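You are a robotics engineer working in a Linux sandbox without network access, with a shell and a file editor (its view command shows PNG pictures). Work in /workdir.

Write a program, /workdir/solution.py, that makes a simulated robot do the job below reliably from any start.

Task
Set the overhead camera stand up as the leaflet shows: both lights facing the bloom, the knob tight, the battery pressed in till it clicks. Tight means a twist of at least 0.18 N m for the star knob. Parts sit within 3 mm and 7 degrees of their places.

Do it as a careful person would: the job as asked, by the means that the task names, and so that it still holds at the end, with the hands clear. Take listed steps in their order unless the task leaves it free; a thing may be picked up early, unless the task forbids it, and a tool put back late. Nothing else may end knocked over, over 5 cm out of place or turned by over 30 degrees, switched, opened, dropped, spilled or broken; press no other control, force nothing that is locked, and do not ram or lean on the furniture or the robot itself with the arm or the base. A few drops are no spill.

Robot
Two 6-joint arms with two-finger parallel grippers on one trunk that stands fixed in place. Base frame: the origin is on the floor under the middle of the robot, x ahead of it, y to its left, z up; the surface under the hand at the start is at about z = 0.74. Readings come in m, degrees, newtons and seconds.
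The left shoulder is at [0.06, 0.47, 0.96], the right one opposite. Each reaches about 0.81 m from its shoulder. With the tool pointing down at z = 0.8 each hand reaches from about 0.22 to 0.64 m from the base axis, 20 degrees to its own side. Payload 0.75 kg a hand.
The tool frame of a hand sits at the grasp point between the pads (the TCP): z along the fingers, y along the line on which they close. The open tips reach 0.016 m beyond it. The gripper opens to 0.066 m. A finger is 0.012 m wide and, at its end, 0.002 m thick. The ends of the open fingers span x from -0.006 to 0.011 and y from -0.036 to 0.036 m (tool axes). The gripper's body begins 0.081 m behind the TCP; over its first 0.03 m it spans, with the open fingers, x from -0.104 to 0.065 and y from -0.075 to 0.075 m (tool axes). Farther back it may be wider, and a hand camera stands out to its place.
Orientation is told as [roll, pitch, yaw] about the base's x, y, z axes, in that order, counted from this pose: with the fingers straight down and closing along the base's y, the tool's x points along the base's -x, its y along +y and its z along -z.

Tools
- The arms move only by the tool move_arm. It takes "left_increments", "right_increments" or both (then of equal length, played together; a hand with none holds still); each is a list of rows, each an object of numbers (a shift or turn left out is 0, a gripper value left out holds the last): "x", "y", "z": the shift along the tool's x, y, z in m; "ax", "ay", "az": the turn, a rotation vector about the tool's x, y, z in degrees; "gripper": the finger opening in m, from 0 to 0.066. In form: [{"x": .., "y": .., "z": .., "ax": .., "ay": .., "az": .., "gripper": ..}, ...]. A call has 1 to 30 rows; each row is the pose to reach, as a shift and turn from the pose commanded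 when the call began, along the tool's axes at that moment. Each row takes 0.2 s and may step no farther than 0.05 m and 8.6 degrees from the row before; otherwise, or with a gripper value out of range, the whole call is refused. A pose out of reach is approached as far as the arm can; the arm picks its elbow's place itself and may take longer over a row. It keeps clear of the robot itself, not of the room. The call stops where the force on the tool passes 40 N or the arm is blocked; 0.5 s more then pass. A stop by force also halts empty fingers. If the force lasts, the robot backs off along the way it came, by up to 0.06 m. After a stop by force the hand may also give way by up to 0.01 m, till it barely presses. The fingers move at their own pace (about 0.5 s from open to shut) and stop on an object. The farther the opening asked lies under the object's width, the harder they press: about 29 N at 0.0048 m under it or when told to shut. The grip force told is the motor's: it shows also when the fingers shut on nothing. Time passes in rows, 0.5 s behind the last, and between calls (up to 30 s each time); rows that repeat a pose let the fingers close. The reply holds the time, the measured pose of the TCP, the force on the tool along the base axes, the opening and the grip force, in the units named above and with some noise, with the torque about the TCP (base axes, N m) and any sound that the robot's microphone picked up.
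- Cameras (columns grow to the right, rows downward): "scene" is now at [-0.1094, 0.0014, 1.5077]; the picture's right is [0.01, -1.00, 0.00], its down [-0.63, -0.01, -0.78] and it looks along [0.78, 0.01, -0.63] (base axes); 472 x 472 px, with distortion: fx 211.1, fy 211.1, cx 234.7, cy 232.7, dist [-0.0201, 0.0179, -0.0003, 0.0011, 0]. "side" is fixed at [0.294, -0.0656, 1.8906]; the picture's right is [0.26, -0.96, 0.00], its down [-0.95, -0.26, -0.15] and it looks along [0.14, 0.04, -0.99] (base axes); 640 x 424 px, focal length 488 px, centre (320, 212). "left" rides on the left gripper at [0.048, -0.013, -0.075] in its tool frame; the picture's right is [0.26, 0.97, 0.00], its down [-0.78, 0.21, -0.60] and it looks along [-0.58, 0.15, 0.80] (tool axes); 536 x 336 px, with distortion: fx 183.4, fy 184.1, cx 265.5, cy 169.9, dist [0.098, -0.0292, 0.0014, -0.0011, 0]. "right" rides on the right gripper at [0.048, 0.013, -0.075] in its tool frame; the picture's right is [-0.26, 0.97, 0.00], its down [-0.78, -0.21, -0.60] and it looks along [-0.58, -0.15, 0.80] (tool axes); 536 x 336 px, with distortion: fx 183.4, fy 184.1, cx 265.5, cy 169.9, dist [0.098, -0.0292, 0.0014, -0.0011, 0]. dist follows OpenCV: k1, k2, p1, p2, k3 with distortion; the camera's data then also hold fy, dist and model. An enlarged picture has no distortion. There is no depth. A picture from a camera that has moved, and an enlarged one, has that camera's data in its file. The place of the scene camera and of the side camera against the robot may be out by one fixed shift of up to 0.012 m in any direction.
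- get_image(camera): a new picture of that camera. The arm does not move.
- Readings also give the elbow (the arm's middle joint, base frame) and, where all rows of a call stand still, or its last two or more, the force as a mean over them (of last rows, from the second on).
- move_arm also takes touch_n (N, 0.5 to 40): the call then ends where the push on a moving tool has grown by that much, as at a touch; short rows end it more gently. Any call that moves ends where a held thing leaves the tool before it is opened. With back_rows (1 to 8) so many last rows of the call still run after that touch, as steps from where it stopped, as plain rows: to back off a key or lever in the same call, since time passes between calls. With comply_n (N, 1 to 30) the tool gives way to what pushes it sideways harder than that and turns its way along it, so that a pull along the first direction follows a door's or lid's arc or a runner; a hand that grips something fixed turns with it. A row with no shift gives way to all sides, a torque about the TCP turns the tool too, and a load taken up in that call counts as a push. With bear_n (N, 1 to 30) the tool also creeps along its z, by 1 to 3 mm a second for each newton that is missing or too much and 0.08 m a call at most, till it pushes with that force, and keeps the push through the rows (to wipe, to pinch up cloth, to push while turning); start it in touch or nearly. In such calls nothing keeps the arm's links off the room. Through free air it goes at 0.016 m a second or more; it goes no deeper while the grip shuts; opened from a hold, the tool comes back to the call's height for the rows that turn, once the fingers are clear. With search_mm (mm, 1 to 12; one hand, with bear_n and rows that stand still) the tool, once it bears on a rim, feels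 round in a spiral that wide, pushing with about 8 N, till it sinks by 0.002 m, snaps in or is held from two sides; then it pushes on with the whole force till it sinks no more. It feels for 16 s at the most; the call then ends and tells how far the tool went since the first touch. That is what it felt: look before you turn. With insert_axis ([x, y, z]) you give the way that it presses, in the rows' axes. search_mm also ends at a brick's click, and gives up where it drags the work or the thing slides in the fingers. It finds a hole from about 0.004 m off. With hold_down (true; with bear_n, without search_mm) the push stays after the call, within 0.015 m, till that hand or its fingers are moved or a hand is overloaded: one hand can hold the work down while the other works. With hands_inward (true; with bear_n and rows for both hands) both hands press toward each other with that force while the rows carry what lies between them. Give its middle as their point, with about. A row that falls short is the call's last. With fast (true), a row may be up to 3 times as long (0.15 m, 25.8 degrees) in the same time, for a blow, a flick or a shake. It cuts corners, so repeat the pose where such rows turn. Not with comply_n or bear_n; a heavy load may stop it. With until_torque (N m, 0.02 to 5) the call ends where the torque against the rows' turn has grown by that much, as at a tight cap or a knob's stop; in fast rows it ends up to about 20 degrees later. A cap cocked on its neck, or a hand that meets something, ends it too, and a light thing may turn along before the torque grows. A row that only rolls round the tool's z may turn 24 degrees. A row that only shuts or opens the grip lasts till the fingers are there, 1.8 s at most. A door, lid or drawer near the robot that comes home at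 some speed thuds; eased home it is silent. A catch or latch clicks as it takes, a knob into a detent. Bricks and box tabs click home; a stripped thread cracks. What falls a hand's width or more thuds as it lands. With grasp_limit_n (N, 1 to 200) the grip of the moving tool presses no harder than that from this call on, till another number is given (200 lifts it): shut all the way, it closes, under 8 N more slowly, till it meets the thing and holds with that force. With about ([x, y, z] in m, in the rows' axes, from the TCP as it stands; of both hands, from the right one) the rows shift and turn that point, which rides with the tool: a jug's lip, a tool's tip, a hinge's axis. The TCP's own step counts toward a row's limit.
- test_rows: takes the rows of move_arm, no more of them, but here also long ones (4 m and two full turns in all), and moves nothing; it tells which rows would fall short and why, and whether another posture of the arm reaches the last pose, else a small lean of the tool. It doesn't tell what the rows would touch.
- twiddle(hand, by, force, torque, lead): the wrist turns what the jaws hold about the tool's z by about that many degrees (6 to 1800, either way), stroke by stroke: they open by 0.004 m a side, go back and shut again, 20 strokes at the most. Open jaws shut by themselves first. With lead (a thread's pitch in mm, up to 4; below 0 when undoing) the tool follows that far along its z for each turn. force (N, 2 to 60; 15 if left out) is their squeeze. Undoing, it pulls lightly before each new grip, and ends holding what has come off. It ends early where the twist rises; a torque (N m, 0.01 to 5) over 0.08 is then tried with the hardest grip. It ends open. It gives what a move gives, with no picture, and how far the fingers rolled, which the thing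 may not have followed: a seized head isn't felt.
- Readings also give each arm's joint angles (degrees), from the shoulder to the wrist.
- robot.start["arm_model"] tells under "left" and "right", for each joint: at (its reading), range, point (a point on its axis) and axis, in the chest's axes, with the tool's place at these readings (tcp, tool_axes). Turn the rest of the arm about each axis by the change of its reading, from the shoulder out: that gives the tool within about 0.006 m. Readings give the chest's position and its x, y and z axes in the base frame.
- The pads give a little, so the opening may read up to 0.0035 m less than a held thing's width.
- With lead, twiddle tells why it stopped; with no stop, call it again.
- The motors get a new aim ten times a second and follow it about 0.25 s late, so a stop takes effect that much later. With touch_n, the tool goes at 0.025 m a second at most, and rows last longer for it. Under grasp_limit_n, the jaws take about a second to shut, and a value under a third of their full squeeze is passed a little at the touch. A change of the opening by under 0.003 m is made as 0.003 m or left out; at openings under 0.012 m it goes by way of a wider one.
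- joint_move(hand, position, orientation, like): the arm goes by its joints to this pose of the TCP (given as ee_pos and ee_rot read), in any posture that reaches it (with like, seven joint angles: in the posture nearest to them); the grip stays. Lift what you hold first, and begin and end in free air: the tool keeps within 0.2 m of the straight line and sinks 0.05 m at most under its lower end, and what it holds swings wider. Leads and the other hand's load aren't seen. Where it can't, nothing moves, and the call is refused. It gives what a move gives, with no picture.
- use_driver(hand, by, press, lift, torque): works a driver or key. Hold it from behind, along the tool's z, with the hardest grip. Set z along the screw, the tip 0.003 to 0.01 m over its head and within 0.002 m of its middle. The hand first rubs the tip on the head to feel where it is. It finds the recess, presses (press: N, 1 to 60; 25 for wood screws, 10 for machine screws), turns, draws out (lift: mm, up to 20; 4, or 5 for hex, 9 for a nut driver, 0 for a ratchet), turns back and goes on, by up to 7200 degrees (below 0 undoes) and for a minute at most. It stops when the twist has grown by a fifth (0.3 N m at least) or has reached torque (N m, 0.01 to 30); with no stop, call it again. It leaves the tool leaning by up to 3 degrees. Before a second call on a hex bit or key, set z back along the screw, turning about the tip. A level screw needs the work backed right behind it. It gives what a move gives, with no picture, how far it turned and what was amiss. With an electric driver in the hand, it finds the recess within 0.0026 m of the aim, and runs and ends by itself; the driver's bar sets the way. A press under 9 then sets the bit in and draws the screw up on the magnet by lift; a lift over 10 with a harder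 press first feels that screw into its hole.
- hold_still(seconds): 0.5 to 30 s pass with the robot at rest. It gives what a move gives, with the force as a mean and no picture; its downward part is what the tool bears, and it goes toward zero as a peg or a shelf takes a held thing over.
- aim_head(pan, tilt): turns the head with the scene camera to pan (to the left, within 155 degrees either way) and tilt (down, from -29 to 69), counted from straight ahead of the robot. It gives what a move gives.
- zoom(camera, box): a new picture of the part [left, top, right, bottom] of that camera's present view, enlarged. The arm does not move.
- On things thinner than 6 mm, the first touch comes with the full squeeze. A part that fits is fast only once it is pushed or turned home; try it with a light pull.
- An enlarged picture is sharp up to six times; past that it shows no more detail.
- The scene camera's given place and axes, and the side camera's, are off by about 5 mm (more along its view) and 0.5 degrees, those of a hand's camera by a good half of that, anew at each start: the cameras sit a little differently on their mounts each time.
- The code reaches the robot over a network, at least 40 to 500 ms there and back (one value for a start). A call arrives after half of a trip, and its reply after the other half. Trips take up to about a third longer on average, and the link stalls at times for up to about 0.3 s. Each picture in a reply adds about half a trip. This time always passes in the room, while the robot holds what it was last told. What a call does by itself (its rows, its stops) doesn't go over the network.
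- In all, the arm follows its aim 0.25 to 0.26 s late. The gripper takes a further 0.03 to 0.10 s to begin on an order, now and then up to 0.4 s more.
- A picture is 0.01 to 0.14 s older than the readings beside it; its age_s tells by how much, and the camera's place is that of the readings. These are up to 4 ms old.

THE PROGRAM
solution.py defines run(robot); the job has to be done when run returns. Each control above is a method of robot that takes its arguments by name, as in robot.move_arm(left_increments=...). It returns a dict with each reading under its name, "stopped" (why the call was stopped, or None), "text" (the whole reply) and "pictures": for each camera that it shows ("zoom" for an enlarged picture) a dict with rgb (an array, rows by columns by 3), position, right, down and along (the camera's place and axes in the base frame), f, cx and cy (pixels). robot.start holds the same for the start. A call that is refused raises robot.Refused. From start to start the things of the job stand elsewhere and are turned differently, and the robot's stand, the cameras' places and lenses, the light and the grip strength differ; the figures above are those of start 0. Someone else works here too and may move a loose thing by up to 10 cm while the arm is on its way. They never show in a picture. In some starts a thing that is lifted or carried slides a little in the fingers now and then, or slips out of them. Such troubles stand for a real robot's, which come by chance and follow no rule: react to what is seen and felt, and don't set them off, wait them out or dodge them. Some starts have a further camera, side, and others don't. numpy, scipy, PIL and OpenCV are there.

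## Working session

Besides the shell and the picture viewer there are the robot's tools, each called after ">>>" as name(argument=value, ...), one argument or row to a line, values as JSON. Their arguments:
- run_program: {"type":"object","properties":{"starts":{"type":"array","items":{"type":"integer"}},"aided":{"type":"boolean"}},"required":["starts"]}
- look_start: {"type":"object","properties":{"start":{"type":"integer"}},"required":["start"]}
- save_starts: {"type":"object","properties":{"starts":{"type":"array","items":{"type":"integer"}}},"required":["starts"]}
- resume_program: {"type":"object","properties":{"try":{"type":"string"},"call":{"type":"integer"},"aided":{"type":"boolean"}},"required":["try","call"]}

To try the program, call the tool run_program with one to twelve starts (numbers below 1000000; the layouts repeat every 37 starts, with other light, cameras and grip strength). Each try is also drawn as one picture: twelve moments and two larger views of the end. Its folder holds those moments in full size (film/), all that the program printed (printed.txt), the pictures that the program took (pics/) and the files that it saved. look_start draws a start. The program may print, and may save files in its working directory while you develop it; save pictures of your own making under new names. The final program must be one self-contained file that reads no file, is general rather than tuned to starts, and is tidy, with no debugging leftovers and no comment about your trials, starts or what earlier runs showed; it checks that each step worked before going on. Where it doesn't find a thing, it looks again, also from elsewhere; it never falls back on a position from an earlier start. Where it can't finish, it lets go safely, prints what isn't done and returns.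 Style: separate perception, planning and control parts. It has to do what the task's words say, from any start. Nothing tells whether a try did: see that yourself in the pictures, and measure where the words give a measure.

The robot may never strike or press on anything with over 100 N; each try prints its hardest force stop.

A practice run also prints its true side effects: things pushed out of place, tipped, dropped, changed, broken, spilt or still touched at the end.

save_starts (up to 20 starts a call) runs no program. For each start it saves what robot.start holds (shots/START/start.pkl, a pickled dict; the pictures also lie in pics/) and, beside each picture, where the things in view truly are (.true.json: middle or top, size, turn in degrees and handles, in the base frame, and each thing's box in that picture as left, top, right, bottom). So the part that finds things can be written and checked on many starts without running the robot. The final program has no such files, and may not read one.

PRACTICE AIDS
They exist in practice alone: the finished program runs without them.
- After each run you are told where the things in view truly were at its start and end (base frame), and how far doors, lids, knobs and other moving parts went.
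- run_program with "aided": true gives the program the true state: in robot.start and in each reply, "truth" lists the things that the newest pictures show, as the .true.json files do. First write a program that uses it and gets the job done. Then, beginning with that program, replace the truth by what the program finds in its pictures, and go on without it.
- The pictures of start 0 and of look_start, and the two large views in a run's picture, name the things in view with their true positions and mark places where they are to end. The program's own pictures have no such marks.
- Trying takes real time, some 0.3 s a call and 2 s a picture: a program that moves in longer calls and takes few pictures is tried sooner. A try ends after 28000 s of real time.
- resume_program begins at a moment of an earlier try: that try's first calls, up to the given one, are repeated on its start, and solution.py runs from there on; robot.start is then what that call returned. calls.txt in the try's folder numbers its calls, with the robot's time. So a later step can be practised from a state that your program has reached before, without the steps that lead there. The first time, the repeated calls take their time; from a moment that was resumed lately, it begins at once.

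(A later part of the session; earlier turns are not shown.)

```bash
cd /workdir && cat dev/core.py dev/mont.py dev/collect.py dev/data.py dev/colstat.py dev/t_cal2.py dev/t_cal3.py dev/t_fing.py dev/t_look.py dev/t_lag.py
```

```text
import glob,sys
sys.path.insert(0,'/workdir/dev')
for _f in sorted(glob.glob('/workdir/src/[a-z]_*.py')): exec(compile(open(_f).read(),_f,'exec'))
import pickle
from mont import mont,label,plot
from kin import short
def draw(view,items,im=None,col=(0,255,0),others=()):
    im=(255*(view.rgb/255.)**0.7).astype('u1') if im is None else im
    for shape,pose in items:
        m=EdgeMatch(view,shape,pose,others,3)
        for u,v in m.pixels: cv2.circle(im,(int(round(u*16)),int(round(v*16))),10,col,-1,cv2.LINE_AA,4)
    return im
import pickle,sys,re,cv2,numpy as np
from PIL import Image
def mont(ims,cols,out='/tmp/a.png',scale=1):
    h=max(i.shape[0] for i in ims); w=max(i.shape[1] for i in ims)
    rows=(len(ims)+cols-1)//cols; W=np.zeros((rows*h,cols*w,3),np.uint8)
    for k,i in enumerate(ims): W[k//cols*h:k//cols*h+i.shape[0],k%cols*w:k%cols*w+i.shape[1]]=i
    if scale!=1: W=cv2.resize(W,None,fx=scale,fy=scale,interpolation=cv2.INTER_AREA)
    Image.fromarray(W).save(out)
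def label(im,t):
    im=np.ascontiguousarray(im).copy(); cv2.putText(im,t,(3,14),0,0.45,(0,255,255),1); return im
if __name__=='__main__':
    things,D=pickle.load(open(sys.argv[1]+'/geo.pkl','rb'))
    ims=[label(p['rgb'],t) for t,p,r in D if re.search(sys.argv[2],t)]
    mont(ims,int(sys.argv[3]),scale=float(sys.argv[4]) if len(sys.argv)>4 else 1)
def plot(t,panels,out='/tmp/a.png',w=1300,h=150):
    ims=[]; t=np.asarray(t,float)
    for ys in panels:
        im=np.full((h,w,3),255,'u1'); lo=min(np.min(y) for y in ys); hi=max(np.max(y) for y in ys)+1e-9
        for y,c in zip(ys,((0,0,0),(220,0,0),(0,160,0),(0,0,220))):
            p=np.c_[(t-t[0])/(t[-1]-t[0])*(w-1),(hi-np.asarray(y))/(hi-lo)*(h-10)+5].astype(np.int32); cv2.polylines(im,[p],False,c,1,cv2.LINE_AA)
        cv2.putText(im,'%.2f..%.2f'%(lo,hi),(3,12),0,0.45,(0,0,200),1); im[-1]=128; ims.append(im)
    Image.fromarray(np.vstack(ims)).save(out)
from core import *
import fitdims
def pack(p):
    p=dict(p); p['rgb']=cv2.imencode('.png',p['rgb'])[1]; return p
def unpack(p):
    p=dict(p); p['rgb']=cv2.imdecode(p['rgb'],1); return p
def collect(robot):
    arms={h:Arm(robot,h) for h in HANDS}; st=robot.start; rng=np.random.default_rng(int(st['left_ee_pos'][0]*1e4))
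    out=dict(start={k:v for k,v in st.items() if k!='pictures'},pics={k:pack(p) for k,p in st['pictures'].items()},lags=[],tiles=[],cal=[],looks=[])
    def jm(h,q):
        a=arms[h]; T=a.chain.told(q); rpy=Rotation.from_matrix(T[:3,:3]@DOWNWARD).as_euler('xyz',degrees=True); q0=a.q
        a.read(robot.joint_move(hand=h,position=T[:3,3].tolist(),orientation=rpy.tolist(),like=np.insert(q*a.chain.signs/DEG,2,0).tolist())); a.aim=q
        out['lags'].append((h,'jm',q0,q,a.q))
    def go(h,q):
        a=arms[h]; q0=a.q; ok=a.glide([q],learn=False); out['lags'].append((h,'g' if ok else 'stop',q0,a.aim,a.q))
    park={'left':frame(DOWNWARD,[0.25,0.55,1.15]),'right':frame(DOWNWARD,[0.25,-0.5,1.15])}
    for h in HANDS: jm(h,arms[h].chain.solve(park[h]))
    out['head']=robot.aim_head(pan=0,tilt=50)['text']
    r=robot.get_image(camera='scene'); P=r['pictures']['scene']; out['scene']=pack(P); V=View.of(P)
    def truth(rs):
        T={}
        for r in rs:
            for t in r.get('truth',[]): T[(t['name'],tuple(t['centre']))]=t
        return list(T.values())
    rs=[r]; c=np.array([[x,y,z] for x,z in((0.18,0.74),(0.78,0.74),(0.66,0.95)) for y in (-0.68,0.66)]); uv=V.project(c); lo,hi=uv.min(0),uv.max(0); w=472/6
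    for v in np.linspace(lo[1],hi[1]-w,2):
        for u in np.linspace(lo[0],hi[0]-w,5):
            r=robot.zoom(camera='scene',box=[float(u),float(v),float(u+w),float(v+w)]); out['tiles'].append(pack(r['pictures']['zoom'])); rs.append(r)
    out['truth']=TR=truth(rs)
    def shot(h,X,k):
        a=arms[h]; p=st['pictures'][h]; l=apply(inv(a.pose@a.chain.mount),X); u,v=p['cx']+p['f']*l[0]/l[2],p['cy']+p['f']*l[1]/l[2]
        w,hh=536/k/2,336/k/2; u=float(np.clip(u,w,536-w)); v=float(np.clip(v,hh,336-hh))
        r=robot.zoom(camera=h,box=[u-w,v-hh,u+w,v+hh]); V=View.of(r['pictures']['zoom'])
        q=a.chain.sharpened(a.q,V.pose@inv(a.chain.told_mount)); V.pose=a.chain.tool(q)@a.chain.mount; return V,q,pack(r['pictures']['zoom']),r.get('truth',[])
    t=[t for t in TR if short.get(t['name'])=='base'][0]; B=frame(rz(t['yaw']*DEG),[*t['centre'][:2],TABLE]); c=B[:3,3]+[0,0,0.02]
    cal=Calibration({h:a.chain for h,a in arms.items()},B); cal.spreads[30:34]=[1e-3,1e-3,0.5e-3,0.01]
    for h in HANDS:
        a=arms[h]; n=0
        while n<7:
            R=rz(rng.uniform(-3,3))@ry(rng.uniform(-1.0,0.7))@rx(rng.uniform(-.4,.4))@DOWNWARD
            p=c-R@np.array([rng.uniform(-0.02,0.02),0,rng.uniform(0.24,0.3)]); q=a.chain.solve(frame(R,p))
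            if p[2]<1.0 or q is None: continue
            n+=1; go(h,q); V,q,pic,_=shot(h,c,2); out['cal'].append((h,q,pic)); f=fitdims.best_fit(V,KINDS['base'].shape,[cal.base_pose])
            if f and f.support>0.6: cal.add(h,q,V,f)
        for i,t in enumerate(TR):
            if short.get(t['name']) in (None,'base','B1','B2') or (t['centre'][1]>0)!=(h=='left'): continue
            X=np.array(t['centre']); az=rng.uniform(-3,3); k=0
            for tr in range(600):
                a0=az+k*2.1+rng.normal()*tr/150; R=rz(a0)@ry(rng.uniform(-0.9,0.9))@rx(rng.uniform(-.6,.6))@DOWNWARD
                M=frame(R,X-R@np.array([0.02,0,rng.uniform(0.17,0.24)])); q=a.chain.solve(M); d=unit(apply(M,a.chain.mount[:3,3])-X)
                if q is None or M[2,3]<0.975 or d[2]>0.93 or abs(wrap(np.arctan2(d[1],d[0])-az-k*2.1))>0.4+tr/200: continue
                if min(apply(a.chain.tool(p),hand_with(OPEN).corners)[:,2].min() for p in np.linspace(a.q,q,9)[1:])<0.945: continue
                go(h,q); V,q,pic,t2=shot(h,X,2.5 if short[t['name']] in('boom','col') else 4); out['looks'].append((i,h,q,pic,t2)); k+=1
                if k==2: break
        go(h,a.chain.solve(park[h]))
    out['values']=cal.values
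    pickle.dump(out,open('survey.pkl','wb'))
from core import *
from collect import unpack
def load(s):
    f=sorted(glob.glob(f'/workdir/runs/*_start{s}/survey.pkl'))[-1]; D=pickle.load(open(f,'rb'))
    D['start']['pictures']={k:unpack(p) for k,p in D['pics'].items()}
    D['tiles']=[unpack(p) for p in D['tiles']]
    return D
def starts(): return sorted({int(f.split('_start')[1].split('/')[0]) for f in glob.glob('/workdir/runs/*/survey.pkl')})
from data import *
import fitdims
LONG=dict(base='base',plinth='plinth',bloom='bloom',light='light',col='column',boom='boom',knob='knob',cw='counterweight',cam='camera',bat='battery',mic='microphone',B1='parts board',B2='gear board')
def feats(rgb):
    L=np.log(cv2.GaussianBlur(rgb.astype('f4'),(0,0),1)+8); F=np.dstack([L[...,0]-L[...,1],L[...,2]-L[...,1],L[...,1]])
    s=F[::4,::4].reshape(-1,3); m=(abs(s[:,0]-0.18)<0.14)&(abs(s[:,1]+0.38)<0.2)&(s[:,2]>3.8)
    return F,np.median(s[m],0),m.mean()
def chains_of(D):
    ch={h:Chain(D['start'],h) for h in HANDS}; cal=Calibration(ch,np.eye(4)); cal.values=D['values']
    for h,(o,m) in cal._unpack(cal.values)[0].items(): ch[h].offsets,ch[h].mount=o,m
    return ch
if __name__=='__main__':
  S={}; W={'scene':[],'hand':[]}
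  for s in starts():
    D=load(s); ch=chains_of(D); V=mosaic([View.of(t) for t in D['tiles']]); F,w,fr=feats(V.rgb); W['scene'].append(w)
    jobs=[('scene',V,F,w,t) for t in D['truth'] if t['name'] in short]
    for i,h,q,p,_ in D['looks']:
        v=View.of(unpack(p)); v.pose=ch[h].tool(q)@ch[h].mount; f,w2,fr=feats(v.rgb); W['hand'].append(w2); jobs.append(('hand',v,f,w2,D['truth'][i]))
    for src,v,f,w,t in jobs:
        sh=KINDS[LONG[short[t['name']]]].shape
        if t['tilt'] not in (0,90): continue
        C=fitdims.cands(t,sh.high[2]/MM)[:5]
        if src=='scene':
            uv=v.project(np.array(t['centre'])); r=int(sh.radius*1300+60); a=np.maximum(uv.astype(int)-r,0); vv=View(v.rgb[a[1]:a[1]+2*r,a[0]:a[0]+2*r],v.f,*(v.centre+0.5-a),v.pose)
        else: vv=v
        fit=fitdims.best_fit(vv,sh,C)
        if not fit or fit.support<0.45: continue
        X=apply(fit.pose,sh.skin); n=sh.skin_normals@fit.pose[:3,:3].T; c=(n*unit(v.eye-X)).sum(1); uv=v.project(X)
        ok=(c>0.35)&v.inside(uv,2); ok[ok]=~v.hidden(X[ok],[(sh,fit.pose)]); uv=uv[ok].round().astype(int)
        for col,x in zip(sh.skin_colours[ok],f[uv[:,1],uv[:,0]]-w): S.setdefault((col,short[t['name']] if col in('dark','white') else '',src),[]).append(x)
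  np.set_printoptions(precision=2,suppress=True,linewidth=200)
  for k in W: print(k,np.percentile(W[k],(0,50,100),axis=0).T.ravel())
  for k in sorted(S): 
    P=np.percentile(S[k],(10,30,50,70,90),axis=0); print(' '.join(k).ljust(18),str(len(S[k])).rjust(5),P[:,0],P[:,1],P[:,2])
from core import *
from scipy.optimize import least_squares
np.set_printoptions(precision=1,suppress=True,linewidth=220)
A=pickle.load(open('/tmp/sight.pkl','rb'))
def tool(c,q,x):
    e,w,fore,T=c.links(q); side=rz(q[0])[:,1]; com=w+0.08*T[:3,2]
    tq=lambda ax,p,ms: sum(m*np.cross(r-p,-EZ)@ax for m,r in ms)
    hand=[(0.9,com)]; fa=hand+[(0.8,(e+w)/2)]; up=fa+[(0.9,(e+c.shoulder)/2)]
    g=np.array([0,tq(side,c.shoulder,up)/0.8,tq(side,e,fa)/0.4,tq(fore[:,0],w,hand)/0.07,tq(fore[:,1],w,hand)/0.07,0])
    qq=q+x[:6]+x[12:18]*g+x[27:33]*(q-np.array([0,0,80*DEG,0,70*DEG,0]))
    c.UPPER_ARM=Chain.UPPER_ARM+[0,0,x[18]]; c.LOWER_ARM=0.3+x[19]; T=c.told(qq); c.UPPER_ARM=Chain.UPPER_ARM; c.LOWER_ARM=0.3
    return frame(rot(np.r_[x[23:25],0]),c.shoulder+x[20:23])@moved(T,-c.shoulder)
SD=np.r_[np.array([2,2,2,4,3,3])*DEG,[4*MM]*3,[0.4*DEG]*3,[1*DEG]*6,[2*MM]*2,[3*MM]*3,[0.5*DEG]*2,0.02,0.02,[0.02]*6]
VAR=dict(plain=[],flex=range(12,18),links=[18,19],stand=range(20,25),scale=[25],gear=range(27,33),flexstand=[*range(12,18),*range(20,25)])
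def fit(st,S,h,extra):
    c=Chain(st,h); idx=list(range(12))+list(extra); S=[s for s in S if s[1]==h]
    def res(u,split=False):
        x=np.zeros(33); x[idx]=u[3:]*SD[idx]; M=c.told_mount@nudged(np.eye(4),x[6:12]); rb=[]; rp=[]
        for s in S:
            C=tool(c,s[2],x)@M
            if s[0]=='base':
                P=s[3].copy(); P[2,3]*=1+x[25]; e=offset(nudged(s[7],np.r_[u[:2]*0.4*MM,0,0,0,u[2]*0.3*DEG]),C@P); rb.append(e*np.r_[[1e3]*3,[57.3/0.3]*3])
            else: e=(apply(C,s[3]*[1,1,1+x[25]])-s[4])*1e3; d=unit(C[:3,:3]@s[3]); rp.append(e-0.7*d*(d@e))
        if split: return np.array(rb),np.reshape(rp,(-1,3)),x
        return np.r_[np.ravel(rb)/0.7,np.ravel(rp)/0.7,u]
    r=least_squares(res,np.zeros(len(idx)+3),loss='soft_l1',f_scale=2,max_nfev=12); return res(r.x,True)
for k in sys.argv[1:]:
    R=[fit(A[s][0],A[s][1],h,VAR[k]) for s in list(A)[:8] for h in HANDS]; rb=np.vstack([r[0] for r in R]); rp=np.vstack([r[1] for r in R]); X=np.array([r[2] for r in R])/SD
    np.set_printoptions(precision=2); print(k,'base',np.sqrt((rb**2).mean(0)),'parts',np.sqrt((rp**2).mean(0)),len(rp)); idx=list(range(12))*(k=='plain')+list(VAR[k]); print('   mean',X.mean(0)[idx],'sd',X.std(0)[idx])
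import sys; sys.argv=sys.argv[:1]
from t_cal2 import *
SD[20:23]=6*MM
np.set_printoptions(precision=1)
RB=[];RP=[]
for s in A:
    o=''
    for h in HANDS:
        rb,rp,x=fit(A[s][0],A[s][1],h,VAR['stand']); o+=f'  {x[20:23]/MM} {x[23:25]/DEG} m{x[6:9]/MM}'; RB.append(rb); RP.append(rp)
    print(s,o,A[s][0]['chest position'])
np.set_printoptions(precision=2)
print(np.sqrt((np.vstack(RB)**2).mean(0)),np.sqrt((np.vstack(RP)**2).mean(0)))
for k in ('flexstand',):
    R=[fit(A[s][0],A[s][1],h,VAR[k]) for s in list(A) for h in HANDS]; rb=np.vstack([r[0] for r in R]); rp=np.vstack([r[1] for r in R]); X=np.array([r[2] for r in R])/SD
    print(k,'base',np.sqrt((rb**2).mean(0)),'parts',np.sqrt((rp**2).mean(0)),len(rp)); idx=list(range(12))+list(VAR[k]); print('   mean',X.mean(0)[idx],'\n sd',X.std(0)[idx])
import sys; sys.argv=sys.argv[:1]
from t_cal2 import *
from data import load
SD[20:23]=6*MM
def und(p,k=3):
    K=np.array([[p['f'],0,p['cx']-.5],[0,p['fy'],p['cy']-.5],[0,0,1]]); K2=np.array([[p['f']*k,0,p['cx']*k-.5],[0,p['f']*k,p['cy']*k-.5],[0,0,1]])
    m=cv2.initUndistortRectifyMap(K,p['dist'],None,K2,(536*k,336*k),cv2.CV_32FC1); v=View.of(p); return View(cv2.remap(p['rgb'],*m,cv2.INTER_CUBIC),p['f']*k,p['cx']*k,p['cy']*k,v.pose)
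if __name__=='__main__':
  ims=[]; E=[]
  np.set_printoptions(precision=1)
  for s in A:
    D=load(s); o=''
    for h in HANDS:
        c=Chain(D['start'],h); v=und(D['start']['pictures'][h],2); v.pose=c.told_mount; v.doubt=0; sh=hand_with(OPEN,True)
        f,=fit_edges([v],[Fit(sh,np.eye(4),spread(4*MM,0.3*DEG))],widths=(12,7,4,2),focus=FINGERTIP)
        m=offset(np.eye(4),inv(c.told_mount)@inv(f.pose)@c.told_mount); rb,rp,x=fit(A[s][0],A[s][1],h,VAR['stand']); o+=f'  {f.support:.2f} {m[:3]/MM} vs {x[6:9]/MM}'; E.append(np.r_[m[:3],x[6:9]]/MM)
        if len(ims)<4: ims.append(draw(v,[(sh,f.pose)])[220:,200:900])
    print(s,o)
  E=np.array(E); print((E[:,:3]-E[:,3:])[::2].mean(0),(E[:,:3]-E[:,3:])[1::2].mean(0),(E[:,:3]-E[:,3:]).std(0),E.std(0)); mont(ims,2)
from t_find import *
from colstat import chains_of
import os
def bench_of(s):
    f=f'/tmp/bench{s}.pkl'; D=load(s)
    if not os.path.exists(f):
        D,V,b=scene(s); pickle.dump(([(t.name,t.pose) for t in b.slabs.values()],[t.pose for t in b.parts],V.pose,b.front,b.wall),open(f,'wb'))
    S,P,pose,fr,w=pickle.load(open(f,'rb')); V=mosaic([View.of(t) for t in D['tiles']]); V.pose=pose; b=Bench()
    for n,p in S: b[n].pose=p
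    for t,p in zip(b.parts,P): t.pose=p
    find_table(V,b); return D,V,b
def looks(D,ch):
    L={}
    for i,h,q,p,_ in D['looks']:
        v=View.of(unpack(p)); v.pose=ch[h].tool(q)@ch[h].mount; v.blockers=[(hand_with(OPEN,True),inv(ch[h].mount))]; L.setdefault(i,[]).append(v)
    return L
if __name__=='__main__':
  ims=[]
  for s in ([int(a) for a in sys.argv[1:]] or starts()):
    D,V,b=bench_of(s); ch=chains_of(D); o=str(s); t0=time.time(); res={}
    for i,Vs in looks(D,ch).items():
        if len(Vs)<2: continue
        t=D['truth'][i]; name=LONG[short[t['name']]]; th=min((p for p in b.parts if p.name==name),key=lambda p:norm(p.middle-t['centre']))
        fit,m=find_part(Vs,th,b,th.middle)
        if fit is None: o+=f' {name[:3]} NONE'; continue
        th.pose=fit.pose; e,dt,t=err(th,D['truth']); bad=norm(e)>0.0035 or dt>5; res[i]=fit.pose
        o+=f' {name[:3]}{m:.1f}/{fit.support*10:.0f}'+(f'[{norm(e)*1e3:.0f}mm {dt:.0f}d t{t["tilt"]}]' if bad else '')
        if bad: ims+=[label(cv2.resize(draw(v,[(th.shape,th.pose)])[:,100:436],(224,224)),f'{s} {name}') for v in Vs]
    print(o,'%.0fs'%(time.time()-t0)); pickle.dump(res,open(f'/tmp/look{s}.pkl','wb'))
  if ims: mont(ims[:32],8,scale=0.9)
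from data import *
np.set_printoptions(precision=2,suppress=True,linewidth=200)
R=[]
for s in starts():
    D=load(s)
    for h,k,q0,aim,q in D['lags']:
        c=Chain(D['start'],h); e,w,fore,T=c.links(q); side=rz(q[0])[:,1]; com=w+0.08*T[:3,2]
        tq=lambda ax,p,ms: sum(m*np.cross(r-p,-EZ)@ax for m,r in ms)
        hand=[(1,com)]; fa=hand+[(0.6,(e+w)/2)]; up=fa+[(0.9,e*.6+c.shoulder*.4)]
        g=np.array([0,tq(side,c.shoulder,up)/2.5,tq(side,e,fa)/1.6,tq(fore[:,0],w,hand)/.08,tq(fore[:,1],w,hand)/.08,0])
        if k=='g': R.append((s,h=='left',*(q-q0),*((q-aim)/DEG),*g,norm((w-c.shoulder)[:2])))
R=np.array(R)
for j in range(6):
    for sg in (1,-1):
        m=(R[:,2+j]*sg>2*DEG); X=np.c_[np.ones(m.sum()),R[m,14+j]]; y=R[m,8+j]; k=np.linalg.lstsq(X,y,rcond=None)[0]; r=y-X@k
        per=np.std([r[(R[m,0]==s)&(R[m,1]==h)].mean() for s in starts() for h in (0,1) if ((R[m,0]==s)&(R[m,1]==h)).any()])
        X2=np.c_[np.ones(m.sum()),R[m,20]]; k2=np.linalg.lstsq(X2,y,rcond=None)[0]
        print(j,sg,m.sum(),k,'res %.2f perarm %.2f'%(r.std(),per),'| reach',k2,'%.2f'%(y-X2@k2).std(),'g range',R[m,14+j].min().round(2),R[m,14+j].max().round(2))
```

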